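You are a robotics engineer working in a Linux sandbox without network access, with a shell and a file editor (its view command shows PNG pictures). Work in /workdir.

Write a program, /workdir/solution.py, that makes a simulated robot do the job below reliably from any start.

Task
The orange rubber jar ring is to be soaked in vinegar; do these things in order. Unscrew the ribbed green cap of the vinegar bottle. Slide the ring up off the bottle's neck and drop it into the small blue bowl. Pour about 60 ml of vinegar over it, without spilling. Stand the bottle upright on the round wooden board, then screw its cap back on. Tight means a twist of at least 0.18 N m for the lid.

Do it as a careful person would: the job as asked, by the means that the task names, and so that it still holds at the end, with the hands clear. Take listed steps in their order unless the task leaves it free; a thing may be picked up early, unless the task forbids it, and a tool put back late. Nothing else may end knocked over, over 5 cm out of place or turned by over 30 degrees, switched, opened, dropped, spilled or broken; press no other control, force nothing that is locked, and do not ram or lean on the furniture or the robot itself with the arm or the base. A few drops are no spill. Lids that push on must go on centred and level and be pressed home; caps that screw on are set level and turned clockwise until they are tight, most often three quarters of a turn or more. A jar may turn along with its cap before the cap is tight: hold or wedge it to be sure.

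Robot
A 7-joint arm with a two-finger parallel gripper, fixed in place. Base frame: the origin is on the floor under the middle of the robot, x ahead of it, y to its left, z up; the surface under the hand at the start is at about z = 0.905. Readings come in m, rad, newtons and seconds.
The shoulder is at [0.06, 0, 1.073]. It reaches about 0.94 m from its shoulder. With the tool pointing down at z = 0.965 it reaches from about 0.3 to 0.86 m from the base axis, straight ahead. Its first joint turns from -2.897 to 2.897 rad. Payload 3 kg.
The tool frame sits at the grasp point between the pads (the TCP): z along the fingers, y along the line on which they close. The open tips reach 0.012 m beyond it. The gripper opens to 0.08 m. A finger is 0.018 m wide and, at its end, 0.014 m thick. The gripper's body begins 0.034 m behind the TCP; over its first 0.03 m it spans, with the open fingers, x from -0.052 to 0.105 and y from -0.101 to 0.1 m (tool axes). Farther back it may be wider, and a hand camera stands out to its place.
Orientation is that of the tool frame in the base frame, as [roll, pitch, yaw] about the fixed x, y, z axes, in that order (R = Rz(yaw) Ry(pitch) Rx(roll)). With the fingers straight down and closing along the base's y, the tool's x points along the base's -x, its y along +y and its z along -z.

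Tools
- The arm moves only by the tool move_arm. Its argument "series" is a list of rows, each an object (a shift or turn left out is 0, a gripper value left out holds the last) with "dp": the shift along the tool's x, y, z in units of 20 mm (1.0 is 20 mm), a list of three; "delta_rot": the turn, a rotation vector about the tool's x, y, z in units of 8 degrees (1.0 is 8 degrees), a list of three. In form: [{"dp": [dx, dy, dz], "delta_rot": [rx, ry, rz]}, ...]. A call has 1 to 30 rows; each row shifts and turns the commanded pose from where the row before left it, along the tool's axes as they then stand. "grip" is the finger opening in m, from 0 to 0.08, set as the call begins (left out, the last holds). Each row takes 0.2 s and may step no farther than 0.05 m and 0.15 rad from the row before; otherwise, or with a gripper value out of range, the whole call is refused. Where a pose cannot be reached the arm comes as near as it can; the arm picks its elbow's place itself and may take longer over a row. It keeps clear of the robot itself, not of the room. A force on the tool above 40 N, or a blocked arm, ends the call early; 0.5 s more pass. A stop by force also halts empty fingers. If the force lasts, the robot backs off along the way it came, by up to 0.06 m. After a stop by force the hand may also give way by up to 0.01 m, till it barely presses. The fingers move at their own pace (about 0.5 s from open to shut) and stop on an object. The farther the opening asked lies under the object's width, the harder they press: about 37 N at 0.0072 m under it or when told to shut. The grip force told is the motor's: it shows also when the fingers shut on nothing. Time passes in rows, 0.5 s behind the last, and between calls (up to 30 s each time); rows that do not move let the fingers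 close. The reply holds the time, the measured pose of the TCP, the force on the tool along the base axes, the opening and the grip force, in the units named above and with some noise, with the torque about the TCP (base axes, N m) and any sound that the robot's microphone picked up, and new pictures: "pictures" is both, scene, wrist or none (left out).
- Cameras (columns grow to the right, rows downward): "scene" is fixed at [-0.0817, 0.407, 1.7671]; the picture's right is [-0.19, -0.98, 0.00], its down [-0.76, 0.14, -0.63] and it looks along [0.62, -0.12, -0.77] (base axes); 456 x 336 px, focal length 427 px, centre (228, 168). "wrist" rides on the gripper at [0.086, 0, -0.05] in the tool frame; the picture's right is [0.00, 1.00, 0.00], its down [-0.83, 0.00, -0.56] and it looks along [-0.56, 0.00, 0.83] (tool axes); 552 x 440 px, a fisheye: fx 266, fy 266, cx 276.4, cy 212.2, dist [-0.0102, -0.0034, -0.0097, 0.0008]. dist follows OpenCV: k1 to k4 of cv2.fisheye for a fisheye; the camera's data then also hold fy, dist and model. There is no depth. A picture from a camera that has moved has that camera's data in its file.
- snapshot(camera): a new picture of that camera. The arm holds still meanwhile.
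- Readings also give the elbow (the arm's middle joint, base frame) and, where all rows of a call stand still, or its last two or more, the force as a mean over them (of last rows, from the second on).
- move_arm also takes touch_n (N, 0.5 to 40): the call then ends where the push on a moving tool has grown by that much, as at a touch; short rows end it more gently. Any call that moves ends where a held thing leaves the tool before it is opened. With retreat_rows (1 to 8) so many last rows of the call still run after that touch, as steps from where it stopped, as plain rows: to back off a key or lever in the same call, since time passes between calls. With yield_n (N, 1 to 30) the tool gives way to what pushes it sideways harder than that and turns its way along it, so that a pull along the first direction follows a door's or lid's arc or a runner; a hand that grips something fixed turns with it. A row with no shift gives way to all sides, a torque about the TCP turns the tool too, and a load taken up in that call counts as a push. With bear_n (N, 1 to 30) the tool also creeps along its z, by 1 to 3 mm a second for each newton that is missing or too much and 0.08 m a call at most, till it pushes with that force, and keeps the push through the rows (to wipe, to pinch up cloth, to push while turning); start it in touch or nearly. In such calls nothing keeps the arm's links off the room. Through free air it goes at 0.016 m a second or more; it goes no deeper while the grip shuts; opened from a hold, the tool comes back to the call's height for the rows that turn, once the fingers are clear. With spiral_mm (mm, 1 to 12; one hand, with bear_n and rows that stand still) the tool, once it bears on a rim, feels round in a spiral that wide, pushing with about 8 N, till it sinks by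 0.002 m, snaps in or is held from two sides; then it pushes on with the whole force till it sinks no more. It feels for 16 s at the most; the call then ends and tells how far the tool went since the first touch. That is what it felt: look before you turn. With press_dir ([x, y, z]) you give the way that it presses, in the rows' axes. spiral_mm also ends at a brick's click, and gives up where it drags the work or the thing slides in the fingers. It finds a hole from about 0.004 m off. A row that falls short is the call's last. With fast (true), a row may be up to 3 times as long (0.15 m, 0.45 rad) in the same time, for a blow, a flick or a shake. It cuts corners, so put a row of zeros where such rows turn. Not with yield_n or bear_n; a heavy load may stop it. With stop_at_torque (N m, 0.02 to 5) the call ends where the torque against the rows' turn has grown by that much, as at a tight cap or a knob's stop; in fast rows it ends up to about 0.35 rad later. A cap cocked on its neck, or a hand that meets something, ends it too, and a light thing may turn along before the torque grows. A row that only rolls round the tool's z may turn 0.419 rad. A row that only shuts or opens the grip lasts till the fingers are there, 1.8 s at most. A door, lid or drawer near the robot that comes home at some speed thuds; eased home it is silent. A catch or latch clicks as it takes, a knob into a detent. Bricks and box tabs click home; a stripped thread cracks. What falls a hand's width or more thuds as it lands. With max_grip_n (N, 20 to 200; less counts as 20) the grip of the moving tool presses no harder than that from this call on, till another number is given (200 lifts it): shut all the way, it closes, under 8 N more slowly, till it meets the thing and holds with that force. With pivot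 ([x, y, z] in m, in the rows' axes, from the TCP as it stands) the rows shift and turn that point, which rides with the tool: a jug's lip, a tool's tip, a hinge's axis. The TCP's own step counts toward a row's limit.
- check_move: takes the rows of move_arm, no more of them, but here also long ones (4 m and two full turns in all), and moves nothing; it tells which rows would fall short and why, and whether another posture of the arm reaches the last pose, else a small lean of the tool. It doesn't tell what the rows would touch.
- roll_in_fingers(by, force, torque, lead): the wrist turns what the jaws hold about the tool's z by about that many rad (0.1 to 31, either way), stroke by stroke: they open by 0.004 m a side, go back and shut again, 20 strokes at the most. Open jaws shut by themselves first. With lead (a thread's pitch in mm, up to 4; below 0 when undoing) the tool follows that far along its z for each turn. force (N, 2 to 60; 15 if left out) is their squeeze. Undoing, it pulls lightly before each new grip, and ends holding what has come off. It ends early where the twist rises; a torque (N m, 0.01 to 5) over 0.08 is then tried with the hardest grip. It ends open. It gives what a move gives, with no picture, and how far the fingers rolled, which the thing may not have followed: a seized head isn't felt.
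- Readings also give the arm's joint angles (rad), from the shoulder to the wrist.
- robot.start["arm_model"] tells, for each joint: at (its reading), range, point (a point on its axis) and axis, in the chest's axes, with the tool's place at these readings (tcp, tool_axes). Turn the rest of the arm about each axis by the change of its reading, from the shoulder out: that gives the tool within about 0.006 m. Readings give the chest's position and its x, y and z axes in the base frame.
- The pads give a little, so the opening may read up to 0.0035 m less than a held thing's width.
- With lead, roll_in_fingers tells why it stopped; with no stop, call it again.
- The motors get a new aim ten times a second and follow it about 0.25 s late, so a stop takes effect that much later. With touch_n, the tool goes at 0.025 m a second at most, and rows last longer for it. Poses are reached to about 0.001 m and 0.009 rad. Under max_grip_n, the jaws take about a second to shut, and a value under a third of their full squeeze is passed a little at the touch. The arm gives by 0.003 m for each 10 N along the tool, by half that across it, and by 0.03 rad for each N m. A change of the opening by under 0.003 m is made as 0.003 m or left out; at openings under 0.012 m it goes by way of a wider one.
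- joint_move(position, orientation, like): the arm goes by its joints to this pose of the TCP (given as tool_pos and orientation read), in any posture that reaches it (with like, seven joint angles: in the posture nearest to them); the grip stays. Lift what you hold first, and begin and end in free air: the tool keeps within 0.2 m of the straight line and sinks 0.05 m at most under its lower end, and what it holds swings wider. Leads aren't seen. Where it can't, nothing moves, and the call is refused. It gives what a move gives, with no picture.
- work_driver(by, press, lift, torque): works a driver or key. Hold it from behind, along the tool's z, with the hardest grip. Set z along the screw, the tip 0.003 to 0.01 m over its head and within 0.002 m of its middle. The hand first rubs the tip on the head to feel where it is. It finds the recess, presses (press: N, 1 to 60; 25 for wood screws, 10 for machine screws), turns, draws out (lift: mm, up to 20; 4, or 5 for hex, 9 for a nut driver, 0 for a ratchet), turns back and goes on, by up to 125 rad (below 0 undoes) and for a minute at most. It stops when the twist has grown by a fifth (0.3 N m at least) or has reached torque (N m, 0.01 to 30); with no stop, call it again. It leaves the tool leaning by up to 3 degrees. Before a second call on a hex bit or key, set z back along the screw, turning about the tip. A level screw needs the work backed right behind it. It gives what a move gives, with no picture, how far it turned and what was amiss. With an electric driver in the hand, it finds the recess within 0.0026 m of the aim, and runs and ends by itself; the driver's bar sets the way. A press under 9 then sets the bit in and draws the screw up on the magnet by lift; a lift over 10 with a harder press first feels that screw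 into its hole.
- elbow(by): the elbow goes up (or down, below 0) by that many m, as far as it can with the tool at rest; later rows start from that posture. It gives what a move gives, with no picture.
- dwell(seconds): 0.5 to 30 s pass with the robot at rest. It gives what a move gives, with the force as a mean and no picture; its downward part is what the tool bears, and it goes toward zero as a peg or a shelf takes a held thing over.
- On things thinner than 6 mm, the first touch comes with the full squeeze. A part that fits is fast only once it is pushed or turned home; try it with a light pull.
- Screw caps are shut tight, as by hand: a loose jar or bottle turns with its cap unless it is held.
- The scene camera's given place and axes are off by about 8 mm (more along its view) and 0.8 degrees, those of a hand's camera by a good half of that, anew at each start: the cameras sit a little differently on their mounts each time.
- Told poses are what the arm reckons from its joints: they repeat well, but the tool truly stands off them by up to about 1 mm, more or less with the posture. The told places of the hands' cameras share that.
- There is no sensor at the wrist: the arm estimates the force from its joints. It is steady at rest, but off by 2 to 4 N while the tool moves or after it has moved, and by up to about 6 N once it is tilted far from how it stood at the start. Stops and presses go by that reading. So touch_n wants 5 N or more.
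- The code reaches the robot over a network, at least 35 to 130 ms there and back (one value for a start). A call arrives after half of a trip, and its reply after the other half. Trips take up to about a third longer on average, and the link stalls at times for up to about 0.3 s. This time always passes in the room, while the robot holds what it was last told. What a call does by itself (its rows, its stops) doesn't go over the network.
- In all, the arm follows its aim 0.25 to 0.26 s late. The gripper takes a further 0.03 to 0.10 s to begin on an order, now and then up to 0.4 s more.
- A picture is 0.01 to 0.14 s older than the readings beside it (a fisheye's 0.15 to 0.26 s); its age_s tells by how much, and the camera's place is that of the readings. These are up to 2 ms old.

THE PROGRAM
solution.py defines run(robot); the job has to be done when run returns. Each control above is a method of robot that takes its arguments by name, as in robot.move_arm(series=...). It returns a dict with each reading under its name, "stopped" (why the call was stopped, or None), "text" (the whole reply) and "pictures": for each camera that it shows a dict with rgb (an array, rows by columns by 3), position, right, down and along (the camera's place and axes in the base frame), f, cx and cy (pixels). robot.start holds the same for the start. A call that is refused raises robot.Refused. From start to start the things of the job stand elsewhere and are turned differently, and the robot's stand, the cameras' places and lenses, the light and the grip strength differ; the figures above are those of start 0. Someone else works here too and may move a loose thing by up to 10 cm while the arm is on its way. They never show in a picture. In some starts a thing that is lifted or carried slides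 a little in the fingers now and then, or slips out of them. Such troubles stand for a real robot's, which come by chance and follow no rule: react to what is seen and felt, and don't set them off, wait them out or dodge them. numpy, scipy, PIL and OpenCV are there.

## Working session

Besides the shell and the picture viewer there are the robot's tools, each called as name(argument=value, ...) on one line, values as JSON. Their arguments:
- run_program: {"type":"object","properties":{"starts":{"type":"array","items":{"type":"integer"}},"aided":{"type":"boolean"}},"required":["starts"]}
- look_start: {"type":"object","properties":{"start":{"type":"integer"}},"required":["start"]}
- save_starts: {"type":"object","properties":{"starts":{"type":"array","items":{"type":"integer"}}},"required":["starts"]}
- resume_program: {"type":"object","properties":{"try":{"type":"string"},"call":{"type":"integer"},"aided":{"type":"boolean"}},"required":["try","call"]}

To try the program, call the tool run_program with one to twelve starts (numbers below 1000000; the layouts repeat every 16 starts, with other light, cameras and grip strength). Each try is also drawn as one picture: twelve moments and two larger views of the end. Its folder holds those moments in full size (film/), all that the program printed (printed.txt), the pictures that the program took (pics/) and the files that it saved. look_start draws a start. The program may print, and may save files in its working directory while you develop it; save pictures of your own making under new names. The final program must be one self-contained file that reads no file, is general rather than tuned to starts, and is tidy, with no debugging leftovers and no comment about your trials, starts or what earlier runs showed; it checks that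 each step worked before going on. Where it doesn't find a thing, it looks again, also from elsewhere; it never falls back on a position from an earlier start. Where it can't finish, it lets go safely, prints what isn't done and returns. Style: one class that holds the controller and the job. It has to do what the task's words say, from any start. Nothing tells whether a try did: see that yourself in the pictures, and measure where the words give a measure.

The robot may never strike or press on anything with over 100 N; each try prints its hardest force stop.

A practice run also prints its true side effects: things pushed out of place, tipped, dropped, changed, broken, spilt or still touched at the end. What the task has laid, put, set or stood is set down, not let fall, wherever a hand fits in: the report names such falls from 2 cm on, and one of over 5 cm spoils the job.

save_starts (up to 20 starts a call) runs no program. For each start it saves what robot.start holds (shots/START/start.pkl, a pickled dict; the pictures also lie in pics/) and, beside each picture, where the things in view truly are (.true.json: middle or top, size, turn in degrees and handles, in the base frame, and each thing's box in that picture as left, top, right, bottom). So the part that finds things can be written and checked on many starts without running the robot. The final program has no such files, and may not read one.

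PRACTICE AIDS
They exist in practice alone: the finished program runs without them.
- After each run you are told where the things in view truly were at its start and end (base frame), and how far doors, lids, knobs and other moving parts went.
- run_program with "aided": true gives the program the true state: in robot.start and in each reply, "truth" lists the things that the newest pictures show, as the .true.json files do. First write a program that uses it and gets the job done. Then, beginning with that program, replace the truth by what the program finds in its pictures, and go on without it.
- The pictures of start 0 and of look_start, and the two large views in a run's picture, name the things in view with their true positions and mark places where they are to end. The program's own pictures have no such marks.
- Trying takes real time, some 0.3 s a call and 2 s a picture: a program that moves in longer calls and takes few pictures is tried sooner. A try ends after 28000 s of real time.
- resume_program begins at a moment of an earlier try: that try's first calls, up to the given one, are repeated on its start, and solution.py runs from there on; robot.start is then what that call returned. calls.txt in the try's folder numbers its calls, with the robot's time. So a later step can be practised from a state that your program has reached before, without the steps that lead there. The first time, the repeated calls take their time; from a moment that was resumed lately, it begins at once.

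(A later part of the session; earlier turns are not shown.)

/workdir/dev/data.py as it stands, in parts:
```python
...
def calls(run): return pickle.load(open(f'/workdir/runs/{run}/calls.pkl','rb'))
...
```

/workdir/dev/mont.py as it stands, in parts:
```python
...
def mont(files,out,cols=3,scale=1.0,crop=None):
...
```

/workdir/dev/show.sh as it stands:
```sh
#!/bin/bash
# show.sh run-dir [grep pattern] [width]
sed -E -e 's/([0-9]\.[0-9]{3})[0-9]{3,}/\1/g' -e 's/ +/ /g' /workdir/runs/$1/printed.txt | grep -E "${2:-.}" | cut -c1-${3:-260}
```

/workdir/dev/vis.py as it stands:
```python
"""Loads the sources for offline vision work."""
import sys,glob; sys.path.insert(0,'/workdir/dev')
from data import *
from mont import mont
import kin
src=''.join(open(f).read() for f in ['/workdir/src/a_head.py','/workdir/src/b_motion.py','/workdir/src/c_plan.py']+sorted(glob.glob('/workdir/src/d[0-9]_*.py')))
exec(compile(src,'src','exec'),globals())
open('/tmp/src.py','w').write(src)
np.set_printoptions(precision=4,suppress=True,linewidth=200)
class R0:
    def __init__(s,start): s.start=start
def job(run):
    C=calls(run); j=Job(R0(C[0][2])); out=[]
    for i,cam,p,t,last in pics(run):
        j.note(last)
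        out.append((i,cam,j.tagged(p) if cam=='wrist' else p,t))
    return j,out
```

run_program(starts=[100,101,102,104,105,106,107,108], aided=true)

```text
start 100: the program ran to its end; ended at 396 s after 286 calls; force stops 0; side effects: none; picture: runs/033_start100/film.png
truly, at the start (base frame, m): condiment bottle middle [0.537, 0.457, 1.021], turned 174.0 degrees; rubber jar seal middle [0.537, 0.457, 1.077], turned 174.0 degrees; small bowl middle [0.276, 0.497, 0.938], turned -102.0 degrees; round cheese board middle [0.672, 0.375, 0.912], turned 46.0 degrees; lid middle [0.537, 0.457, 1.132], turned 174.0 degrees
truly, at the end (base frame, m): condiment bottle middle [0.672, 0.373, 1.035], turned 35.0 degrees; small bowl middle [0.276, 0.497, 0.938], turned -102.0 degrees; round cheese board middle [0.672, 0.375, 0.912], turned 45.0 degrees; lid middle [0.672, 0.373, 1.146], turned 13.0 degrees
47 [-0.0457 -0.7344] | p [0.6716 0.373  1.1502] F [0.8, -2.3, 34.5] w 0.0307 35.0 con[0.672, 0.373, 1.035] y70 t0 lid[0.672, 0.373, 1.146] y48 t0
[280] 391.0s twist 315.0 rise -7.4 0.824 [-0.4457 -0.6344] | p [0.6712 0.3731 1.1501] F [0.6, -3.2, 36.4] w 0.0307 35.4 con[0.672, 0.373, 1.035] y36 t0 lid[0.672, 0.373, 1.146] y13 t0
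[285] 395.5s tight True -1.0 -7.4 | p [0.664  0.3788 1.2144] F [0.3, -0.8, -1.1] w 0.0799 0.0 con[0.672, 0.373, 1.035] y35 t0 lid[0.672, 0.373, 1.146] y13 t0
   [286] spot bottle w n1 reach 0.015 score 1.58 err [ 2.4 -1.4] [0.6744 0.3716 0.9191]
The job is done.
cpu 11

start 101: the program ran to its end; ended at 358 s after 238 calls; force stops 0; side effects: none; picture: runs/033_start101/film.png
truly, at the start (base frame, m): condiment bottle middle [0.75, 0.145, 1.021], turned 95.0 degrees; rubber jar seal middle [0.75, 0.145, 1.077], turned 95.0 degrees; small bowl middle [0.556, 0.128, 0.938], turned 55.0 degrees; round cheese board middle [0.579, -0.181, 0.912], turned -70.0 degrees; lid middle [0.75, 0.145, 1.132], turned 95.0 degrees
truly, at the end (base frame, m): condiment bottle middle [0.579, -0.184, 1.035], turned -67.0 degrees; small bowl middle [0.556, 0.128, 0.938], turned 55.0 degrees; round cheese board middle [0.579, -0.182, 0.912], turned -71.0 degrees; lid middle [0.579, -0.184, 1.146], turned -143.0 degrees
0.5794 -0.1849  1.1522] F [0.1, -1.9, 34.2] w 0.0304 36.4 con[0.579, -0.184, 1.035] y-34 t0 lid[0.579, -0.185, 1.146] y-110 t0
[232] 350.8s twist 300.0 rise -2.3 0.399 [-0.3628  0.0847] | p [ 0.5786 -0.1839  1.1519] F [-0.1, -0.8, 33.1] w 0.0304 37.0 con[0.579, -0.184, 1.035] y-67 t0 lid[0.579, -0.184, 1.146] y-142 t0
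[237] 356.5s tight True -1.1 -2.3 | p [ 0.5787 -0.184   1.2154] F [-0.4, -0.1, -1.1] w 0.08 0.0 con[0.579, -0.184, 1.035] y-67 t0 lid[0.579, -0.184, 1.146] y-143 t0
   [238] spot bottle w n1 reach 0.015 score 1.60 err [ 0.8 -1.5] [ 0.5798 -0.1855  0.9205]
The job is done.
cpu 12

start 102: the program ran to its end; ended at 547 s after 342 calls; force stops 0; side effects: none; picture: runs/033_start102/film.png
truly, at the start (base frame, m): condiment bottle middle [0.491, 0.613, 1.021], turned 8.0 degrees; rubber jar seal middle [0.491, 0.613, 1.077], turned 8.0 degrees; small bowl middle [0.473, 0.408, 0.938], turned 11.0 degrees; round cheese board middle [0.77, 0.36, 0.912], turned -23.0 degrees
truly, at the end (base frame, m): condiment bottle middle [0.489, 0.614, 1.021], turned 24.0 degrees; rubber jar seal middle [0.101, 0.535, 0.933], turned 30.0 degrees; small bowl middle [0.473, 0.408, 0.938], turned 11.0 degrees; round cheese board middle [0.77, 0.36, 0.912], turned -23.0 degrees; lid middle [0.287, 0.575, 0.914], turned 168.0 degrees
y168 t0 rub[0.43, 0.377, 1.23] y-45 t90
[333] 533.5s >> put_down [ 0.59 -0.06  0.19  1.54  0.01  1.66  1.56] | p [0.433  0.3726 1.3031] F [0.2, -0.2, 1.7] w 0.002 37.2 con[0.489, 0.614, 1.021] y24 t0 rub[0.43, 0.376, 1.27] y-45 t90
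[337] 541.9s put down [-0.0001  0.0001  0.0013] | p [0.1089 0.5391 0.9673] F [0.3, -0.5, 1.8] w 0.002 37.1 con[0.489, 0.614, 1.021] y24 t0 lid[0.287, 0.575, 0.914] y168 t0 rub[0.105, 0.537, 0.934] y29 t90
Not done: slide the ring off the neck and drop it into the bowl; pour 60 ml of vinegar over the ring; stand the bottle on the board; screw the cap back on.
cpu 18

start 104: the program ran to its end; ended at 379 s after 250 calls; force stops 0; side effects: none; picture: runs/033_start104/film.png
truly, at the start (base frame, m): condiment bottle middle [0.576, 0.382, 1.021], turned 23.0 degrees; rubber jar seal middle [0.576, 0.382, 1.077], turned 23.0 degrees; small bowl middle [0.439, 0.424, 0.938], turned 131.0 degrees; round cheese board middle [0.576, 0.154, 0.912], turned 131.0 degrees; lid middle [0.576, 0.382, 1.132], turned 23.0 degrees
truly, at the end (base frame, m): condiment bottle middle [0.576, 0.15, 1.035], turned -116.0 degrees; small bowl middle [0.439, 0.424, 0.938], turned 131.0 degrees; round cheese board middle [0.576, 0.154, 0.912], turned 130.0 degrees; lid middle [0.576, 0.15, 1.146], turned 177.0 degrees
0.31    0.0326] | p [0.5757 0.1497 1.1507] F [0.8, -0.6, 33.5] w 0.0311 28.8 con[0.576, 0.15, 1.035] y-82 t0 lid[0.575, 0.15, 1.146] y-149 t0
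[244] 373.5s twist 300.0 rise -2.8 0.382 [ 0.09   -0.2674] | p [0.5761 0.1494 1.1508] F [-0.2, -2.5, 34.5] w 0.0311 29.0 con[0.576, 0.15, 1.035] y-115 t0 lid[0.576, 0.15, 1.146] y178 t0
[249] 378.3s tight True -1.2 -2.8 | p [0.5761 0.1496 1.2161] F [-1.4, -2.0, -0.5] w 0.0798 0.0 con[0.576, 0.15, 1.035] y-116 t0 lid[0.576, 0.15, 1.146] y177 t0
   [250] spot bottle w n1 reach 0.015 score 1.53 err [ 1.4 -0.1] [0.5774 0.1499 0.9191]
The job is done.
cpu 11

start 105: the program ran to its end; ended at 198 s after 151 calls; force stops 0; side effects: none; picture: runs/033_start105/film.png
truly, at the start (base frame, m): condiment bottle middle [0.355, 0.379, 1.021], turned -164.0 degrees; rubber jar seal middle [0.355, 0.379, 1.077], turned -164.0 degrees; small bowl middle [0.437, 0.578, 0.938], turned 111.0 degrees; round cheese board middle [0.65, 0.391, 0.912], turned 104.0 degrees; lid middle [0.355, 0.379, 1.132], turned -164.0 degrees
truly, at the end (base frame, m): condiment bottle middle [0.355, 0.378, 1.021], turned -161.0 degrees; rubber jar seal middle [0.355, 0.378, 1.078], turned -161.0 degrees; small bowl middle [0.437, 0.578, 0.938], turned 111.0 degrees; round cheese board middle [0.65, 0.391, 0.912], turned 104.0 degrees; lid middle [0.212, 0.535, 0.914], turned -81.0 degrees
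_go [ 1.37  0.06  0.07  2.04 -1.08  1.88 -2.47] | p [0.3137 0.4089 1.1604] F [0.4, -9.4, -1.6] w 0.0265 0.1 con[0.355, 0.378, 1.021] y-161 t0 lid[0.212, 0.535, 0.914] y-81 t0 rub[0.355, 0.378, 1.078] y-161 t0
[145] 192.2s >> recover [ 1.37  0.06  0.07  2.04 -1.08  1.88 -2.47] | p [0.3137 0.4089 1.1604] F [0.4, -9.4, -1.6] w 0.0265 0.1 con[0.355, 0.378, 1.021] y-161 t0 lid[0.212, 0.535, 0.914] y-81 t0 rub[0.355, 0.378, 1.078] y-161 t0
Not done: slide the ring off the neck and drop it into the bowl; pour 60 ml of vinegar over the ring; stand the bottle on the board; screw the cap back on.
cpu 9

start 106: the program ran to its end; ended at 385 s after 295 calls; force stops 0; side effects: none; picture: runs/033_start106/film.png
truly, at the start (base frame, m): condiment bottle middle [0.584, 0.641, 1.021], turned -169.0 degrees; rubber jar seal middle [0.584, 0.641, 1.077], turned -169.0 degrees; small bowl middle [0.303, 0.512, 0.938], turned -8.0 degrees; round cheese board middle [0.679, 0.341, 0.912], turned 56.0 degrees
truly, at the end (base frame, m): condiment bottle middle [0.681, 0.337, 1.035], turned 35.0 degrees; small bowl middle [0.303, 0.512, 0.938], turned -8.0 degrees; round cheese board middle [0.679, 0.341, 0.912], turned 55.0 degrees; lid middle [0.681, 0.337, 1.146], turned 178.0 degrees; lilac bunch middle [1.047, 0.194, 1.231], turned -135.0 degrees
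464 [0.8599 0.2159] | p [0.6815 0.3373 1.152 ] F [3.3, -3.6, 31.1] w 0.0308 33.4 con[0.682, 0.337, 1.035] y70 t0 lid[0.682, 0.337, 1.146] y-147 t0
[289] 378.3s twist 315.0 rise -3.8 0.234 [-0.0401  0.1159] | p [0.6806 0.3372 1.1517] F [3.7, -3.0, 33.8] w 0.0311 33.3 con[0.681, 0.337, 1.035] y36 t0 lid[0.681, 0.337, 1.146] y179 t0
[294] 384.0s tight True -1.2 -3.8 | p [0.6746 0.3445 1.2152] F [1.7, -0.4, 0.0] w 0.08 0.0 con[0.681, 0.337, 1.035] y35 t0 lid[0.681, 0.337, 1.146] y178 t0
   [295] spot bottle w n1 reach 0.015 score 1.60 err [ 3.1 -0.5] [0.6841 0.3365 0.9186]
The job is done.
cpu 11

start 107: the program ran to its end; ended at 209 s after 151 calls; force stops 0; side effects: none; picture: runs/033_start107/film.png
truly, at the start (base frame, m): condiment bottle middle [0.459, 0.248, 1.021], turned 18.0 degrees; rubber jar seal middle [0.459, 0.248, 1.077], turned 18.0 degrees; small bowl middle [0.509, 0.42, 0.938], turned 82.0 degrees; round cheese board middle [0.671, 0.247, 0.912], turned 41.0 degrees; lid middle [0.459, 0.248, 1.132], turned 18.0 degrees
truly, at the end (base frame, m): condiment bottle middle [0.459, 0.249, 1.021], turned 25.0 degrees; rubber jar seal middle [0.459, 0.249, 1.078], turned 25.0 degrees; small bowl middle [0.509, 0.42, 0.938], turned 82.0 degrees; round cheese board middle [0.671, 0.247, 0.912], turned 41.0 degrees
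02.8s >> let_go [ 0.98 -0.16  0.13  2.3  -1.19  1.66 -2.52] | p [0.4215 0.2829 1.1598] F [0.0, -1.4, 1.5] w 0.0257 0.0 con[0.459, 0.249, 1.021] y25 t0 lid[0.278, 0.447, 0.914] y78 t0 rub[0.459, 0.249, 1.078] y25 t0
[145] 202.8s >> recover [ 0.98 -0.16  0.13  2.3  -1.19  1.66 -2.52] | p [0.4215 0.2829 1.1598] F [0.0, -1.4, 1.5] w 0.0257 0.0 con[0.459, 0.249, 1.021] y25 t0 lid[0.278, 0.447, 0.914] y78 t0 rub[0.459, 0.249, 1.078] y25 t0
Not done: slide the ring off the neck and drop it into the bowl; pour 60 ml of vinegar over the ring; stand the bottle on the board; screw the cap back on.
cpu 9

start 108: the program ran to its end; ended at 232 s after 166 calls; force stops 0; side effects: none; picture: runs/033_start108/film.png
truly, at the start (base frame, m): condiment bottle middle [0.291, 0.408, 1.021], turned 116.0 degrees; rubber jar seal middle [0.291, 0.408, 1.077], turned 116.0 degrees; small bowl middle [0.426, 0.654, 0.938], turned 95.0 degrees; round cheese board middle [0.462, 0.309, 0.912], turned 168.0 degrees; lid middle [0.291, 0.408, 1.132], turned 116.0 degrees
truly, at the end (base frame, m): condiment bottle middle [0.29, 0.409, 1.021], turned 128.0 degrees; rubber jar seal middle [0.29, 0.409, 1.078], turned 128.0 degrees; small bowl middle [0.426, 0.654, 0.938], turned 95.0 degrees; round cheese board middle [0.462, 0.309, 0.912], turned 168.0 degrees; lid middle [0.123, 0.507, 0.914], turned -135.0 degrees
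>> let_go [ 1.53  0.04  0.07  2.06 -1.06  1.88  0.68] | p [0.2442 0.4347 1.1588] F [-4.1, -1.8, 1.3] w 0.0255 0.1 con[0.29, 0.409, 1.021] y128 t0 lid[0.123, 0.507, 0.914] y-135 t0 rub[0.29, 0.409, 1.078] y128 t0
[160] 225.8s >> recover [ 1.53  0.04  0.07  2.06 -1.06  1.88  0.68] | p [0.2442 0.4347 1.1588] F [-4.1, -1.8, 1.3] w 0.0255 0.1 con[0.29, 0.409, 1.021] y128 t0 lid[0.123, 0.507, 0.914] y-135 t0 rub[0.29, 0.409, 1.078] y128 t0
Not done: slide the ring off the neck and drop it into the bowl; pour 60 ml of vinegar over the ring; stand the bottle on the board; screw the cap back on.
cpu 9
```

```bash
cd /workdir; for s in 105 107 108 102; do echo "=== $s"; dev/show.sh 033_start$s 'Trouble|RAISED|>> (fetch|drop|pick|ring)|\] move_arm|MOVED' 300; done
```

```text
=== 105
[79] 115.0s >> fetch_ring [ 1.5 0.12 -0.21 2.15 0.03 0.87 -2.65] | p [0.211 0.5339 0.9861] F [-1.2, 0.2, 1.1] w 0.0797 0.1 con[0.355, 0.378, 1.021] y-161 t0 lid[0.212, 0.535, 0.914] y-81 t0 rub[0.355, 0.378, 1.078] y-161 t0
[85] 124.2s !!RAISED fetch_ring RuntimeError('the bottle is no longer where it was') | p [0.3138 0.4097 1.1601] F [0.1, -8.1, -0.9] w 0.0264 0.1 con[0.355, 0.378, 1.021] y-161 t0 lid[0.212, 0.535, 0.914] y-81 t0 rub[0.355, 0.378, 1.078] y-161 t0
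Trouble: the bottle is no longer where it was.
[91] 129.9s >> fetch_ring [ 1.58 0.1 -0.04 1.86 -1.06 2.02 -2.56] | p [0.2715 0.4419 1.2141] F [0.7, -7.2, -2.2] w 0.0797 0.0 con[0.355, 0.378, 1.021] y-161 t0 lid[0.212, 0.535, 0.914] y-81 t0 rub[0.355, 0.378, 1.078] y-161 t0
[97] 137.6s !!RAISED fetch_ring RuntimeError('the bottle is no longer where it was') | p [0.3137 0.4086 1.1607] F [0.9, -7.9, 0.2] w 0.0262 0.1 con[0.355, 0.378, 1.021] y-161 t0 lid[0.212, 0.535, 0.914] y-81 t0 rub[0.355, 0.378, 1.078] y-161 t0
Trouble: the bottle is no longer where it was.
[103] 143.7s >> fetch_ring [ 1.54 0.1 -0.01 1.86 -1.06 2.02 -2.56] | p [0.2718 0.4423 1.2137] F [-0.8, -8.2, -1.7] w 0.0797 0.1 con[0.355, 0.378, 1.021] y-161 t0 lid[0.212, 0.535, 0.914] y-81 t0 rub[0.355, 0.378, 1.078] y-161 t0
[109] 151.5s !!RAISED fetch_ring RuntimeError('the bottle is no longer where it was') | p [0.314 0.4089 1.1606] F [-0.4, -8.9, -0.5] w 0.026 0.0 con[0.355, 0.378, 1.021] y-161 t0 lid[0.212, 0.535, 0.914] y-81 t0 rub[0.355, 0.378, 1.078] y-161 t0
Trouble: the bottle is no longer where it was.
[115] 157.0s >> fetch_ring [ 1.51 0.1 0.03 1.85 -1.06 2.02 -2.55] | p [0.2709 0.4424 1.2137] F [0.1, -7.8, -1.5] w 0.0801 0.0 con[0.355, 0.378, 1.021] y-161 t0 lid[0.212, 0.535, 0.914] y-81 t0 rub[0.355, 0.378, 1.078] y-161 t0
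[121] 164.8s !!RAISED fetch_ring RuntimeError('the bottle is no longer where it was') | p [0.3145 0.4087 1.1608] F [0.8, -8.6, -0.7] w 0.0264 0.0 con[0.355, 0.378, 1.021] y-161 t0 lid[0.212, 0.535, 0.914] y-81 t0 rub[0.355, 0.378, 1.078] y-161 t0
Trouble: the bottle is no longer where it was.
[127] 170.7s >> fetch_ring [ 1.48 0.1 0.06 1.85 -1.06 2.03 -2.56] | p [0.2716 0.4421 1.2144] F [0.0, -8.7, -1.5] w 0.0796 0.1 con[0.355, 0.378, 1.021] y-161 t0 lid[0.212, 0.535, 0.914] y-81 t0 rub[0.355, 0.378, 1.078] y-161 t0
[133] 178.5s !!RAISED fetch_ring RuntimeError('the bottle is no longer where it was') | p [0.3135 0.4089 1.1605] F [-1.3, -7.9, -2.8] w 0.0262 0.0 con[0.355, 0.378, 1.021] y-161 t0 lid[0.212, 0.535, 0.914] y-81 t0 rub[0.355, 0.378, 1.078] y-161 t0
Trouble: the bottle is no longer where it was.
[139] 184.4s >> fetch_ring [ 1.44 0.1 0.1 1.86 -1.06 2.03 -2.55] | p [0.2714 0.4423 1.2135] F [0.9, -8.0, -2.4] w 0.0801 0.1 con[0.355, 0.378, 1.021] y-161 t0 lid[0.212, 0.535, 0.914] y-81 t0 rub[0.355, 0.378, 1.078] y-161 t0
[145] 192.2s !!RAISED fetch_ring RuntimeError('the bottle is no longer where it was') | p [0.3137 0.4089 1.1604] F [0.4, -9.4, -1.6] w 0.0265 0.1 con[0.355, 0.378, 1.021] y-161 t0 lid[0.212, 0.535, 0.914] y-81 t0 rub[0.355, 0.378, 1.078] y-161 t0
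Trouble: the bottle is no longer where it was.
=== 107
[79] 121.2s >> fetch_ring [ 1.03 -0.04 0.09 2.36 0. 0.82 -2.29] | p [0.2767 0.4457 0.9858] F [2.0, -0.7, 0.4] w 0.0798 0.1 con[0.459, 0.249, 1.021] y25 t0 lid[0.278, 0.447, 0.914] y78 t0 rub[0.459, 0.249, 1.078] y25 t0
[85] 130.9s !!RAISED fetch_ring RuntimeError('the bottle is no longer where it was') | p [0.4221 0.2831 1.1592] F [0.5, -0.9, 1.3] w 0.026 0.1 con[0.459, 0.249, 1.021] y25 t0 lid[0.278, 0.447, 0.914] y78 t0 rub[0.459, 0.249, 1.078] y25 t0
Trouble: the bottle is no longer where it was.
[91] 136.9s >> fetch_ring [ 1.15 -0.15 0.09 2.17 -1.14 1.82 -2.6 ] | p [0.3829 0.3196 1.2126] F [1.2, -0.4, 1.7] w 0.0801 0.0 con[0.459, 0.249, 1.021] y25 t0 lid[0.278, 0.447, 0.914] y78 t0 rub[0.459, 0.249, 1.078] y25 t0
[97] 145.3s !!RAISED fetch_ring RuntimeError('the bottle is no longer where it was') | p [0.4217 0.2828 1.1596] F [0.9, -0.7, 2.0] w 0.026 0.2 con[0.459, 0.249, 1.021] y25 t0 lid[0.278, 0.447, 0.914] y78 t0 rub[0.459, 0.249, 1.078] y25 t0
Trouble: the bottle is no longer where it was.
[103] 151.6s >> fetch_ring [ 1.12 -0.16 0.12 2.17 -1.14 1.81 -2.6 ] | p [0.3829 0.3191 1.2131] F [-0.2, -0.4, 1.2] w 0.0796 0.0 con[0.459, 0.249, 1.021] y25 t0 lid[0.278, 0.447, 0.914] y78 t0 rub[0.459, 0.249, 1.078] y25 t0
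[109] 159.8s !!RAISED fetch_ring RuntimeError('the bottle is no longer where it was') | p [0.4213 0.2831 1.1599] F [0.1, 0.0, 1.8] w 0.0265 0.2 con[0.459, 0.249, 1.021] y25 t0 lid[0.278, 0.447, 0.914] y78 t0 rub[0.459, 0.249, 1.078] y25 t0
Trouble: the bottle is no longer where it was.
[115] 165.7s >> fetch_ring [ 1.1 -0.16 0.14 2.17 -1.14 1.81 -2.6 ] | p [0.3823 0.319 1.2124] F [-0.4, -1.8, 1.3] w 0.0801 0.1 con[0.459, 0.249, 1.021] y25 t0 lid[0.278, 0.447, 0.914] y78 t0 rub[0.459, 0.249, 1.078] y25 t0
[121] 174.0s !!RAISED fetch_ring RuntimeError('the bottle is no longer where it was') | p [0.4217 0.283 1.1599] F [0.2, -1.0, 2.0] w 0.0263 0.1 con[0.459, 0.249, 1.021] y25 t0 lid[0.278, 0.447, 0.914] y78 t0 rub[0.459, 0.249, 1.078] y25 t0
Trouble: the bottle is no longer where it was.
[127] 180.3s >> fetch_ring [ 1.07 -0.16 0.16 2.17 -1.14 1.81 -2.6 ] | p [0.3825 0.319 1.2132] F [0.4, -0.4, 1.8] w 0.0801 0.1 con[0.459, 0.249, 1.021] y25 t0 lid[0.278, 0.447, 0.914] y78 t0 rub[0.459, 0.249, 1.078] y25 t0
[133] 188.5s !!RAISED fetch_ring RuntimeError('the bottle is no longer where it was') | p [0.4215 0.2829 1.1596] F [-1.0, -0.1, 1.9] w 0.0263 0.0 con[0.459, 0.249, 1.021] y25 t0 lid[0.278, 0.447, 0.914] y78 t0 rub[0.459, 0.249, 1.078] y25 t0
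Trouble: the bottle is no longer where it was.
[139] 194.6s >> fetch_ring [ 1.05 -0.16 0.18 2.17 -1.14 1.81 -2.6 ] | p [0.3822 0.319 1.2132] F [0.9, 0.0, 1.0] w 0.0801 0.1 con[0.459, 0.249, 1.021] y25 t0 lid[0.278, 0.447, 0.914] y78 t0 rub[0.459, 0.249, 1.078] y25 t0
[145] 202.8s !!RAISED fetch_ring RuntimeError('the bottle is no longer where it was') | p [0.4215 0.2829 1.1598] F [0.0, -1.4, 1.5] w 0.0257 0.0 con[0.459, 0.249, 1.021] y25 t0 lid[0.278, 0.447, 0.914] y78 t0 rub[0.459, 0.249, 1.078] y25 t0
Trouble: the bottle is no longer where it was.
=== 108
[94] 143.9s >> fetch_ring [ 1.75 0. -0.3 2.31 0. 0.83 0.39] | p [0.123 0.5067 0.9839] F [-0.3, -1.5, -1.7] w 0.08 0.1 con[0.29, 0.409, 1.021] y128 t0 lid[0.123, 0.507, 0.914] y-135 t0 rub[0.29, 0.409, 1.078] y128 t0
[100] 153.6s !!RAISED fetch_ring RuntimeError('the bottle is no longer where it was') | p [0.2436 0.4351 1.1588] F [-1.4, -1.3, -0.2] w 0.0258 0.1 con[0.29, 0.409, 1.021] y128 t0 lid[0.123, 0.507, 0.914] y-135 t0 rub[0.29, 0.409, 1.078] y128 t0
Trouble: the bottle is no longer where it was.
[106] 160.0s >> fetch_ring [ 1.76 0.08 -0.07 1.88 -1.04 2.03 0.6 ] | p [0.1963 0.461 1.2125] F [-3.0, -0.9, -0.8] w 0.08 0.0 con[0.29, 0.409, 1.021] y128 t0 lid[0.123, 0.507, 0.914] y-135 t0 rub[0.29, 0.409, 1.078] y128 t0
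[112] 168.2s !!RAISED fetch_ring RuntimeError('the bottle is no longer where it was') | p [0.2437 0.4348 1.1585] F [-3.5, -1.8, 0.6] w 0.0261 0.0 con[0.29, 0.409, 1.021] y128 t0 lid[0.123, 0.507, 0.914] y-135 t0 rub[0.29, 0.409, 1.078] y128 t0
Trouble: the bottle is no longer where it was.
[118] 174.4s >> fetch_ring [ 1.72 0.08 -0.02 1.88 -1.05 2.03 0.6 ] | p [0.1971 0.4611 1.2123] F [-2.3, -1.8, -1.4] w 0.08 0.0 con[0.29, 0.409, 1.021] y128 t0 lid[0.123, 0.507, 0.914] y-135 t0 rub[0.29, 0.409, 1.078] y128 t0
[124] 182.8s !!RAISED fetch_ring RuntimeError('the bottle is no longer where it was') | p [0.2434 0.4347 1.1589] F [-3.4, -1.1, 1.1] w 0.0264 0.0 con[0.29, 0.409, 1.021] y128 t0 lid[0.123, 0.507, 0.914] y-135 t0 rub[0.29, 0.409, 1.078] y128 t0
Trouble: the bottle is no longer where it was.
[130] 188.7s >> fetch_ring [ 1.68 0.08 0.02 1.88 -1.05 2.03 0.6 ] | p [0.1964 0.4607 1.2122] F [-3.1, -1.8, -1.1] w 0.08 0.0 con[0.29, 0.409, 1.021] y128 t0 lid[0.123, 0.507, 0.914] y-135 t0 rub[0.29, 0.409, 1.078] y128 t0
[136] 196.8s !!RAISED fetch_ring RuntimeError('the bottle is no longer where it was') | p [0.2435 0.4344 1.1592] F [-2.7, -1.5, 2.1] w 0.0264 0.1 con[0.29, 0.409, 1.021] y128 t0 lid[0.123, 0.507, 0.914] y-135 t0 rub[0.29, 0.409, 1.078] y128 t0
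Trouble: the bottle is no longer where it was.
[142] 203.2s >> fetch_ring [ 1.65 0.08 0.06 1.88 -1.05 2.03 0.6 ] | p [0.1962 0.4603 1.2124] F [-3.7, -1.3, -0.8] w 0.08 0.1 con[0.29, 0.409, 1.021] y128 t0 lid[0.123, 0.507, 0.914] y-135 t0 rub[0.29, 0.409, 1.078] y128 t0
[148] 211.4s !!RAISED fetch_ring RuntimeError('the bottle is no longer where it was') | p [0.2437 0.435 1.1587] F [-4.1, -1.6, 0.7] w 0.0261 0.0 con[0.29, 0.409, 1.021] y128 t0 lid[0.123, 0.507, 0.914] y-135 t0 rub[0.29, 0.409, 1.078] y128 t0
Trouble: the bottle is no longer where it was.
[154] 217.6s >> fetch_ring [ 1.61 0.08 0.09 1.88 -1.05 2.03 0.6 ] | p [0.197 0.4606 1.2124] F [-2.1, -2.3, -0.5] w 0.0795 0.0 con[0.29, 0.409, 1.021] y128 t0 lid[0.123, 0.507, 0.914] y-135 t0 rub[0.29, 0.409, 1.078] y128 t0
[160] 225.8s !!RAISED fetch_ring RuntimeError('the bottle is no longer where it was') | p [0.2442 0.4347 1.1588] F [-4.1, -1.8, 1.3] w 0.0255 0.1 con[0.29, 0.409, 1.021] y128 t0 lid[0.123, 0.507, 0.914] y-135 t0 rub[0.29, 0.409, 1.078] y128 t0
Trouble: the bottle is no longer where it was.
=== 102
[122] 166.9s >> fetch_ring [ 0.02 0.47 1.16 2.1 -0.27 0.68 -0.8 ] | p [0.294 0.5597 0.9837] F [-0.3, -0.6, 0.1] w 0.0799 0.0 con[0.489, 0.614, 1.021] y24 t0 lid[0.287, 0.575, 0.914] y168 t0 rub[0.489, 0.614, 1.078] y24 t0
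[136] 188.3s >> drop_ring [ 0.7 0.3 0.52 1.75 -1.7 1.04 0.37] | p [0.4598 0.6113 1.1834] F [-1.7, 2.0, -0.2] w 0.002 37.2 con[0.489, 0.614, 1.021] y24 t0 lid[0.287, 0.575, 0.914] y168 t0 rub[0.491, 0.615, 1.177] y25 t12
[141] 195.0s !!RAISED drop_ring RuntimeError('the bowl is no longer where it was') | p [0.4518 0.4185 1.0506] F [0.3, 1.8, 2.4] w 0.002 37.4 con[0.489, 0.614, 1.021] y24 t0 lid[0.287, 0.575, 0.914] y168 t0 rub[0.47, 0.405, 1.028] y-10 t44
Trouble: the bowl is no longer where it was.
[143] 197.0s >> drop_ring [ 0.56 0.08 0.48 2.03 -0.89 1.22 0.4 ] | p [0.4521 0.4188 1.0906] F [0.4, 0.5, 0.4] w 0.002 37.9 con[0.489, 0.614, 1.021] y24 t0 lid[0.287, 0.575, 0.914] y168 t0 rub[0.47, 0.405, 1.068] y-10 t45
[179] 260.6s !!RAISED drop_ring RuntimeError('the bowl does not stay where it was seen') | p [0.4331 0.3727 1.2631] F [-0.1, -0.9, 1.9] w 0.002 37.1 con[0.489, 0.614, 1.021] y24 t0 lid[0.287, 0.575, 0.914] y168 t0 rub[0.431, 0.376, 1.23] y-44 t90
Trouble: the bowl does not stay where it was seen.
[181] 262.9s >> drop_ring [ 0.71 -0.06 0.07 1.53 0. 1.66 1.57] | p [0.4332 0.3724 1.3032] F [-1.1, 0.9, 1.0] w 0.002 37.3 con[0.489, 0.614, 1.021] y24 t0 rub[0.431, 0.376, 1.27] y-44 t90
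[217] 328.3s !!RAISED drop_ring RuntimeError('the bowl does not stay where it was seen') | p [0.433 0.3724 1.2627] F [-1.8, -0.1, 1.1] w 0.002 37.2 con[0.489, 0.614, 1.021] y24 t0 lid[0.287, 0.575, 0.914] y168 t0 rub[0.43, 0.376, 1.23] y-45 t90
Trouble: the bowl does not stay where it was seen.
[219] 330.5s >> drop_ring [ 0.7 -0.06 0.08 1.54 0. 1.66 1.57] | p [0.4329 0.373 1.3025] F [-1.4, -0.1, 1.4] w 0.002 36.5 con[0.489, 0.614, 1.021] y24 t0 rub[0.43, 0.376, 1.27] y-45 t90
[255] 395.8s !!RAISED drop_ring RuntimeError('the bowl does not stay where it was seen') | p [0.4327 0.373 1.2634] F [-0.1, 0.1, 1.2] w 0.002 37.1 con[0.489, 0.614, 1.021] y24 t0 lid[0.287, 0.575, 0.914] y168 t0 rub[0.43, 0.376, 1.23] y-46 t90
Trouble: the bowl does not stay where it was seen.
[257] 398.0s >> drop_ring [ 0.59 -0.06 0.19 1.54 0.01 1.66 1.56] | p [0.4329 0.3726 1.3027] F [-1.0, -1.5, 1.7] w 0.002 37.1 con[0.489, 0.614, 1.021] y24 t0 rub[0.43, 0.376, 1.27] y-46 t90
[293] 463.5s !!RAISED drop_ring RuntimeError('the bowl does not stay where it was seen') | p [0.4327 0.3729 1.263 ] F [0.6, 0.5, 1.3] w 0.002 37.1 con[0.489, 0.614, 1.021] y24 t0 lid[0.287, 0.575, 0.914] y168 t0 rub[0.43, 0.376, 1.23] y-45 t90
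Trouble: the bowl does not stay where it was seen.
[295] 465.7s >> drop_ring [ 0.59 -0.06 0.19 1.54 0.01 1.66 1.56] | p [0.4329 0.3729 1.3027] F [0.5, -1.4, 0.8] w 0.002 36.7 con[0.489, 0.614, 1.021] y24 t0 rub[0.43, 0.376, 1.27] y-45 t90
[331] 531.3s !!RAISED drop_ring RuntimeError('the bowl does not stay where it was seen') | p [0.4331 0.3734 1.2628] F [1.1, -0.5, 1.3] w 0.002 36.9 con[0.489, 0.614, 1.021] y24 t0 lid[0.287, 0.575, 0.914] y168 t0 rub[0.43, 0.377, 1.23] y-45 t90
Trouble: the bowl does not stay where it was seen.
```

```bash
cd /workdir; for s in 105 107 108 100 101 104 106; do echo "=== $s"; dev/show.sh 033_start$s 'spot|>> (fetch|drop)' 120 | awk '/fetch_ring/{c++} c==1' | head -6; done; echo; dev/show.sh 033_start102 'spot|>> ' 140 | sed -n '/drop_ring/,$p' | head -24; ls runs/033_start105/pics | head -80 | tr '\n' ' '; cat dev/mont.py dev/db.py | head -80
```

```text
=== 105
[79] 115.0s >> fetch_ring [ 1.5 0.12 -0.21 2.15 0.03 0.87 -2.65] | p [0.211 0.5339 0.9861] F [-1.2, 0.2, 1.1] w 0.0797 0
 [82] spot bottle w n1 reach 0.015 score 1.45 err [-0.4 -0.5] [0.3546 0.3775 0.9055]
 [85] spot bottle w n1 reach 0.015 score 0.62 err [-1.6 1.4] [0.3534 0.3794 0.9055]
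 [85] spot bottle w n1 reach 0.130 score 0.62 err [-1.6 1.4] [0.3534 0.3794 0.9055]
=== 107
[79] 121.2s >> fetch_ring [ 1.03 -0.04 0.09 2.36 0. 0.82 -2.29] | p [0.2767 0.4457 0.9858] F [2.0, -0.7, 0.4] w 0.0798 0
 [82] spot bottle w n1 reach 0.015 score 1.57 err [ 0.5 -1.5] [0.4595 0.2475 0.9048]
 [85] spot bottle w n1 reach 0.015 score 0.64 err [0.2 1.2] [0.4592 0.2502 0.9048]
 [85] spot bottle w n1 reach 0.130 score 0.64 err [0.2 1.2] [0.4592 0.2502 0.9048]
=== 108
[94] 143.9s >> fetch_ring [ 1.75 0. -0.3 2.31 0. 0.83 0.39] | p [0.123 0.5067 0.9839] F [-0.3, -1.5, -1.7] w 0.08 0.1 co
 [97] spot bottle w n1 reach 0.015 score 1.29 err [-1.1 0.9] [0.2889 0.4099 0.904 ]
 [100] spot bottle w n1 reach 0.015 score 0.59 err [-5. 0.4] [0.285 0.4094 0.904 ]
 [100] spot bottle w n1 reach 0.130 score 0.59 err [-108.3 2.1] [0.1817 0.4111 0.904 ]
=== 100
[100] 136.2s >> fetch_ring [ 0.69 -0.04 -0.1 2.36 -0.01 0.82 -0.46] | p [0.4716 0.274 0.9846] F [1.2, -0.4, -0.5] w 0.07
 [103] spot bottle w n1 reach 0.015 score 1.68 err [-0.5 0.5] [0.5365 0.4575 0.9051]
 [106] spot bottle w n1 reach 0.015 score 1.27 err [-1.1 0.5] [0.5359 0.4575 0.9051]
[113] 155.9s >> drop_ring [ 0.46 0.13 -0.01 1.92 1.45 1.28 -0.44] | p [0.5433 0.4261 1.1857] F [0.6, 1.9, -2.4] w 0.0023
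 [116] spot bowl w n1 reach 0.015 score 1.87 err [0.2 0.3] [0.2762 0.4973 0.9051]
 [118] spot bowl w n1 reach 0.015 score 1.67 err [0.1 0.1] [0.2761 0.4971 0.9051]
=== 101
[84] 123.2s >> fetch_ring [ 0.48 0.32 0.16 1.86 -0.06 0.96 -1.96] | p [0.5707 0.3638 0.9869] F [0.3, -0.9, -1.8] w 0.08 
 [87] spot bottle w n1 reach 0.015 score 1.54 err [-0.7 1.3] [0.7503 0.1453 0.9065]
 [90] spot bottle w n1 reach 0.015 score 1.00 err [-0.7 2.7] [0.7503 0.1467 0.9065]
[97] 143.7s >> drop_ring [ 0.47 0.26 0.03 1.74 -1.45 1.26 -2.75] | p [0.7282 0.1706 1.1869] F [-0.7, 1.2, -1.3] w 0.002 
 [100] spot bowl w n1 reach 0.015 score 1.86 err [-0.1 0.2] [0.5559 0.1282 0.9065]
 [102] spot bowl w n1 reach 0.015 score 1.62 err [-0.3 -0. ] [0.5557 0.128 0.9065]
=== 104
[80] 118.9s >> fetch_ring [ 0.89 0.14 0.34 2.13 -0.07 0.88 -1.87] | p [0.2515 0.5273 0.9854] F [0.3, 0.3, -1.2] w 0.0801
 [84] spot bottle w n1 reach 0.015 score 1.63 err [2.2 1.6] [0.5792 0.3836 0.9051]
 [87] spot bottle w n1 reach 0.015 score 1.41 err [2.7 2.4] [0.5797 0.3844 0.9051]
[94] 141.3s >> drop_ring [ 0.38 0.1 -0.06 1.96 1.45 1.28 -0.44] | p [0.583 0.3525 1.1856] F [-1.9, -2.4, -3.9] w 0.0018 
 [97] spot bowl w n1 reach 0.015 score 1.88 err [ 1.4 -0.2] [0.4404 0.4238 0.9051]
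 [99] spot bowl w n1 reach 0.015 score 1.57 err [1.9 0.6] [0.4409 0.4246 0.9051]
=== 106
[133] 163.6s >> fetch_ring [ 0.11 0.03 0.9 2.37 -1.01 1.03 -0.94] | p [0.4121 0.3532 0.9829] F [1.9, 2.7, -1.0] w 0.08 0
 [136] spot bottle w n1 reach 0.015 score 1.46 err [ 0.6 -1. ] [0.5816 0.639 0.9046]
 [139] spot bottle w n1 reach 0.015 score 1.50 err [ 0.3 -0.5] [0.5813 0.6395 0.9046]
[146] 183.0s >> drop_ring [ 0.76 0.52 0.4 1.43 -1.69 1.03 0.26] | p [0.5494 0.6353 1.1858] F [3.6, 0.4, 0.3] w 0.0021 32
 [148] spot bowl w n1 reach 0.015 score 1.88 err [-0. -0.8] [0.303 0.5112 0.9046]
 [150] spot bowl w n1 reach 0.015 score 1.66 err [-0.2 -0.5] [0.3028 0.5115 0.9046]

[136] 188.3s >> drop_ring [ 0.7 0.3 0.52 1.75 -1.7 1.04 0.37] | p [0.4598 0.6113 1.1834] F [-1.7, 2.0, -0.2] w 0.002 37.2 con[0.489, 0.614, 
 [139] spot bowl w n1 reach 0.015 score 1.89 err [-0.8 -0.4] [0.4722 0.4076 0.903 ]
 [141] spot bowl w n1 reach 0.015 score 0.67 err [-2.9 -7.7] [0.4701 0.4003 0.917 ]
 [141] spot bowl w n1 reach 0.130 score 0.67 err [-2.9 -7.7] [0.4701 0.4003 0.917 ]
[141] 195.0s >> recover [ 0.56 0.13 0.48 2.06 -0.94 1.18 0.47] | p [0.4518 0.4185 1.0506] F [0.3, 1.8, 2.4] w 0.002 37.4 con[0.489, 0.614, 1
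[143] 197.0s >> drop_ring [ 0.56 0.08 0.48 2.03 -0.89 1.22 0.4 ] | p [0.4521 0.4188 1.0906] F [0.4, 0.5, 0.4] w 0.002 37.9 con[0.489, 0.614,
 [145] spot bowl w n1 reach 0.015 score 0.89 err [-2.6 -2.2] [0.4704 0.4058 0.917 ]
 [145] spot bowl w n1 reach 0.130 score 0.89 err [-2.6 -2.2] [0.4704 0.4058 0.917 ]
[145] 199.0s >> search [ 0.56 0.03 0.48 1.96 -0.84 1.28 0.31] bowl | p [0.4521 0.4192 1.1406] F [-0.6, 1.8, 0.9] w 0.002 37.5 con[0.489, 0.6
 [152] spot bowl w n1 reach 0.150 score 1.61 err [-0.3 -3.6] [0.4727 0.4044 0.917 ]
 [152] spot bowl w n1 reach 0.150 score 1.60 err [-4.8 -4.4] [0.4682 0.4036 0.917 ]
 [152] spot bowl w n1 reach 0.150 score 1.69 err [-4.6 0.2] [0.4684 0.4082 0.917 ]
 [152] spot bowl SCENE n1 reach 0.150 score 1.47 err [ -4.4 -15.4] [0.4686 0.3926 0.917 ]
 [154] spot bowl w n1 reach 0.015 score 0.88 err [-3.6 1.1] [0.4694 0.4091 0.917 ]
 [154] spot bowl w n1 reach 0.130 score 0.88 err [-3.6 1.1] [0.4694 0.4091 0.917 ]
[154] 215.2s >> search [ 1. 0.15 0.07 1.78 -0.76 1.51 0.46] bowl | p [0.4518 0.4246 1.1405] F [-0.2, 3.0, 1.2] w 0.002 37.2 con[0.489, 0.614
 [161] spot bowl w n1 reach 0.150 score 1.60 err [-0.1 -3.8] [0.4729 0.4042 0.917 ]
 [161] spot bowl w n1 reach 0.150 score 1.60 err [-5. -4.4] [0.468 0.4036 0.917 ]
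 [161] spot bowl w n1 reach 0.150 score 1.70 err [-4.8 0.2] [0.4682 0.4082 0.917 ]
 [161] spot bowl SCENE n1 reach 0.150 score 1.47 err [ -4.6 -15.8] [0.4684 0.3922 0.917 ]
 [163] spot bowl w n1 reach 0.015 score 0.89 err [-5.3 2. ] [0.4677 0.41 0.917 ]
 [163] spot bowl w n1 reach 0.130 score 0.89 err [-5.3 2. ] [0.4677 0.41 0.917 ]
[163] 231.7s >> search [ 0.95 0.16 0.13 1.78 -0.76 1.52 0.46] bowl | p [0.4514 0.425 1.1402] F [-1.4, 0.6, 1.3] w 0.002 37.0 con[0.489, 0.61
 [170] spot bowl w n1 reach 0.150 score 1.60 err [-0.3 -3.7] [0.4727 0.4043 0.917 ]
000_scene.json 000_scene.png 000_wrist.json 000_wrist.png 002_wrist.json 002_wrist.png 005_wrist.json 005_wrist.png 007_wrist.json 007_wrist.png 010_wrist.json 010_wrist.png 012_wrist.json 012_wrist.png 015_wrist.json 015_wrist.png 017_wrist.json 017_wrist.png 020_wrist.json 020_wrist.png 022_wrist.json 022_wrist.png 026_wrist.json 026_wrist.png 029_wrist.json 029_wrist.png 031_wrist.json 031_wrist.png 058_wrist.json 058_wrist.png 061_wrist.json 061_wrist.png 064_wrist.json 064_wrist.png 082_wrist.json 082_wrist.png 097_wrist.json 097_wrist.png 100_wrist.json 100_wrist.png 104_wrist.json 104_wrist.png 114_wrist.json 114_wrist.png 118_wrist.json 118_wrist.png 128_wrist.json 128_wrist.png 132_wrist.json 132_wrist.png 142_wrist.json 142_wrist.png 145_wrist.json 145_wrist.png 155_wrist.json 155_wrist.png 159_wrist.json 159_wrist.png 168_wrist.json 168_wrist.png 172_wrist.json 172_wrist.png import sys,cv2,numpy as np
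def mont(files,out,cols=3,scale=1.0,crop=None):
    ims=[]
    for f in files:
        im=cv2.imread(f) if isinstance(f,str) else f
        if crop: im=im[crop[1]:crop[3],crop[0]:crop[2]]
        im=cv2.resize(im,None,fx=scale,fy=scale,interpolation=cv2.INTER_CUBIC if scale>1 else cv2.INTER_AREA)
        if isinstance(f,str): cv2.putText(im,'/'.join(f.split('/')[-3::2]).replace('.png',''),(3,14),0,0.45,(0,255,255),1)
        ims.append(im)
    h=max(i.shape[0] for i in ims); w=max(i.shape[1] for i in ims)
    M=np.zeros((h*((len(ims)+cols-1)//cols),w*cols,3),np.uint8)
    for k,i in enumerate(ims): M[k//cols*h:k//cols*h+i.shape[0],k%cols*w:k%cols*w+i.shape[1]]=i
    cv2.imwrite(out,M)
if __name__=='__main__':
    a=sys.argv; crop=None if a[4]=='-' else list(map(int,a[4].split(',')))
    mont(a[5:],a[1],int(a[2]),float(a[3]),crop)
"""All saved looks with the job's state and the truth."""
from vis import *
import pickle,os
def looks(run):
    C=calls(run); N=pickle.load(open(f'/workdir/runs/{run}/notes.pkl','rb')); j=Job(R0(C[0][2])); T={}; last=None
    good=[n for n in N if np.any(n['mount'])]
    if not good: return
    for i,(name,kw,o) in enumerate(C):
        for t in o.get('truth') or []: T[t['name']]=t
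        if 'tool_pos' in o: j.note(o)
        for cam,p in (o.get('pictures') or {}).items():
            n=([good[0]]+[n for n in good if n['call']<=i])[-1]
            j.mount,j.table,j.wood,j.place,j.held=n['mount'],n['table'],n['wood'],dict(n['place']),n['held']
            yield j,i,cam,(j.tagged(p) if cam=='wrist' else dict(p)),dict(T),n
def state(T):
    b=np.array(T['condiment bottle']['centre']); l=T.get('lid'); r=T.get('rubber jar seal')
    capped=l is None or (apart(l['centre'],b)<0.004 and l['centre'][2]-b[2]<0.12)
    ring=r is not None and apart(r['centre'],b)<0.005 and abs(r['centre'][2]-b[2]-0.057)<0.004
    return b-[0,0,0.116],capped,ring
RUNS=[os.path.basename(d) for d in sorted(glob.glob('/workdir/runs/*')) if os.path.exists(d+'/notes.pkl') and os.path.basename(d)[:3] in ('015','016','026')]
```

```bash
cd /workdir; dev/show.sh 033_start102 'spot|>> ' 140 | head -14; cat dev/vis.py; cat > /tmp/v.py <<'E'
import sys; sys.path.insert(0,'/workdir/dev')
from vis import *
from mont import mont
ims=[]
for run,ks in (('033_start105',(82,85)),('033_start107',(82,85)),('033_start108',(97,100)),('033_start100',(103,106))):
    C=calls(run)
    for k in ks: ims.append(C[k][2]['pictures']['wrist']['rgb'][...,::-1].copy())
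mont(ims[0::2]+ims[1::2],'/tmp/m.png',4,0.8)
E
python3 /tmp/v.py
```

```text
[0] 0.0s >> survey [ 1.41 -0.44 0.13 1.82 0.06 1.76 1.54] | p [0.0491 0.3909 1.3405] F [0.0, 0.0, 0.0] w 0.0799 0.0 con[0.491, 0.613, 1.021]
 [0] spot bottle SCENE n1 reach 0.600 score 1.34 err [-0.9 -8.3] [0.4901 0.6047 0.905 ]
 [0] spot bowl SCENE n1 reach 0.600 score 1.66 err [ -5.3 -11.1] [0.4677 0.3969 0.905 ]
 [0] spot board SCENE n1 reach 0.600 score 1.16 err [-1168. 348.3] [-0.398 0.7083 0.905 ]
 [18] spot bottle w n9 reach 0.550 score 1.26 err [ 2.7 -0.7] [0.4937 0.6123 0.903 ]
 [18] spot bowl w n9 reach 0.550 score 1.59 err [-4.2 -1.8] [0.4688 0.4062 0.903 ]
 [18] spot board w n9 reach 0.550 score 1.25 err [-232.2 33.1] [0.5378 0.3931 0.903 ]
[18] 31.0s >> unscrew [ 1.1 -0.03 0.05 1.63 0.49 1.72 -1.92] | p [0.1723 0.5076 1.2655] F [-2.1, -2.0, 0.7] w 0.0799 0.0 con[0.491, 0.613, 1
[18] 31.0s >> take_cap [ 1.1 -0.03 0.05 1.63 0.49 1.72 -1.92] bottle | p [0.1723 0.5076 1.2655] F [-2.1, -2.0, 0.7] w 0.0799 0.0 con[0.491, 
 [21] spot bottle w n1 reach 0.015 score 1.40 err [-0.8 -0.3] [0.4902 0.6127 0.903 ]
 [23] spot bottle w n1 reach 0.015 score 1.33 err [ 0.2 -0.3] [0.4912 0.6127 0.903 ]
 [25] spot bottle w n1 reach 0.015 score 1.52 err [ 1.2 -0.6] [0.4922 0.6124 0.903 ]
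[111] 149.9s >> put_down [ 0.99 0.3 -0. 1.44 -0.01 1.09 0.04] | p [0.4556 0.591 1.1988] F [0.2, -1.1, -0.7] w 0.0306 36.6 con[0.489, 0.614, 
 [122] spot cap w n1 reach 0.015 score 1.59 err [-3.1 4.3] [0.2839 0.5793 0.903 ]
"""Loads the sources for offline vision work."""
import sys,glob; sys.path.insert(0,'/workdir/dev')
from data import *
from mont import mont
import kin
src=''.join(open(f).read() for f in ['/workdir/src/a_head.py','/workdir/src/b_motion.py','/workdir/src/c_plan.py']+sorted(glob.glob('/workdir/src/d[0-9]_*.py')))
exec(compile(src,'src','exec'),globals())
open('/tmp/src.py','w').write(src)
np.set_printoptions(precision=4,suppress=True,linewidth=200)
class R0:
    def __init__(s,start): s.start=start
def job(run):
    C=calls(run); j=Job(R0(C[0][2])); out=[]
    for i,cam,p,t,last in pics(run):
        j.note(last)
        out.append((i,cam,j.tagged(p) if cam=='wrist' else p,t))
    return j,out
```

View /tmp/m.png

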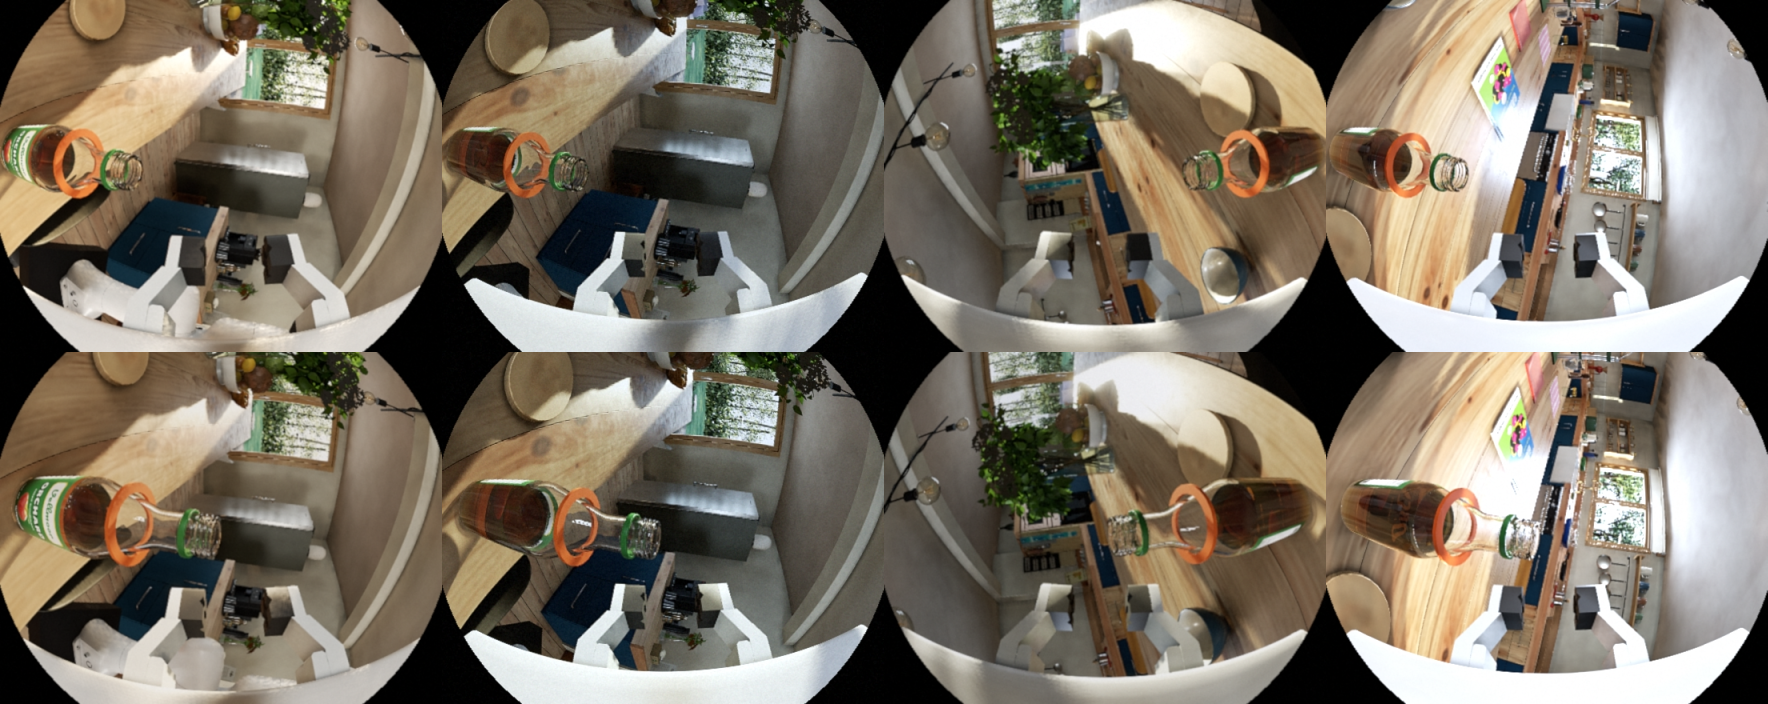

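```bash
cd /workdir; cat > /tmp/v.py <<'E'
import sys; sys.path.insert(0,'/workdir/dev')
from vis import *
from mont import mont
C=calls('033_start102'); ims=[]
for k in range(0,19):
    for cam,p in (C[k][2].get('pictures') or {}).items(): ims.append(p['rgb'][...,::-1].copy())
mont(ims,'/tmp/m.png',4,0.85)
E
python3 /tmp/v.py
```

```text
(no output)
```

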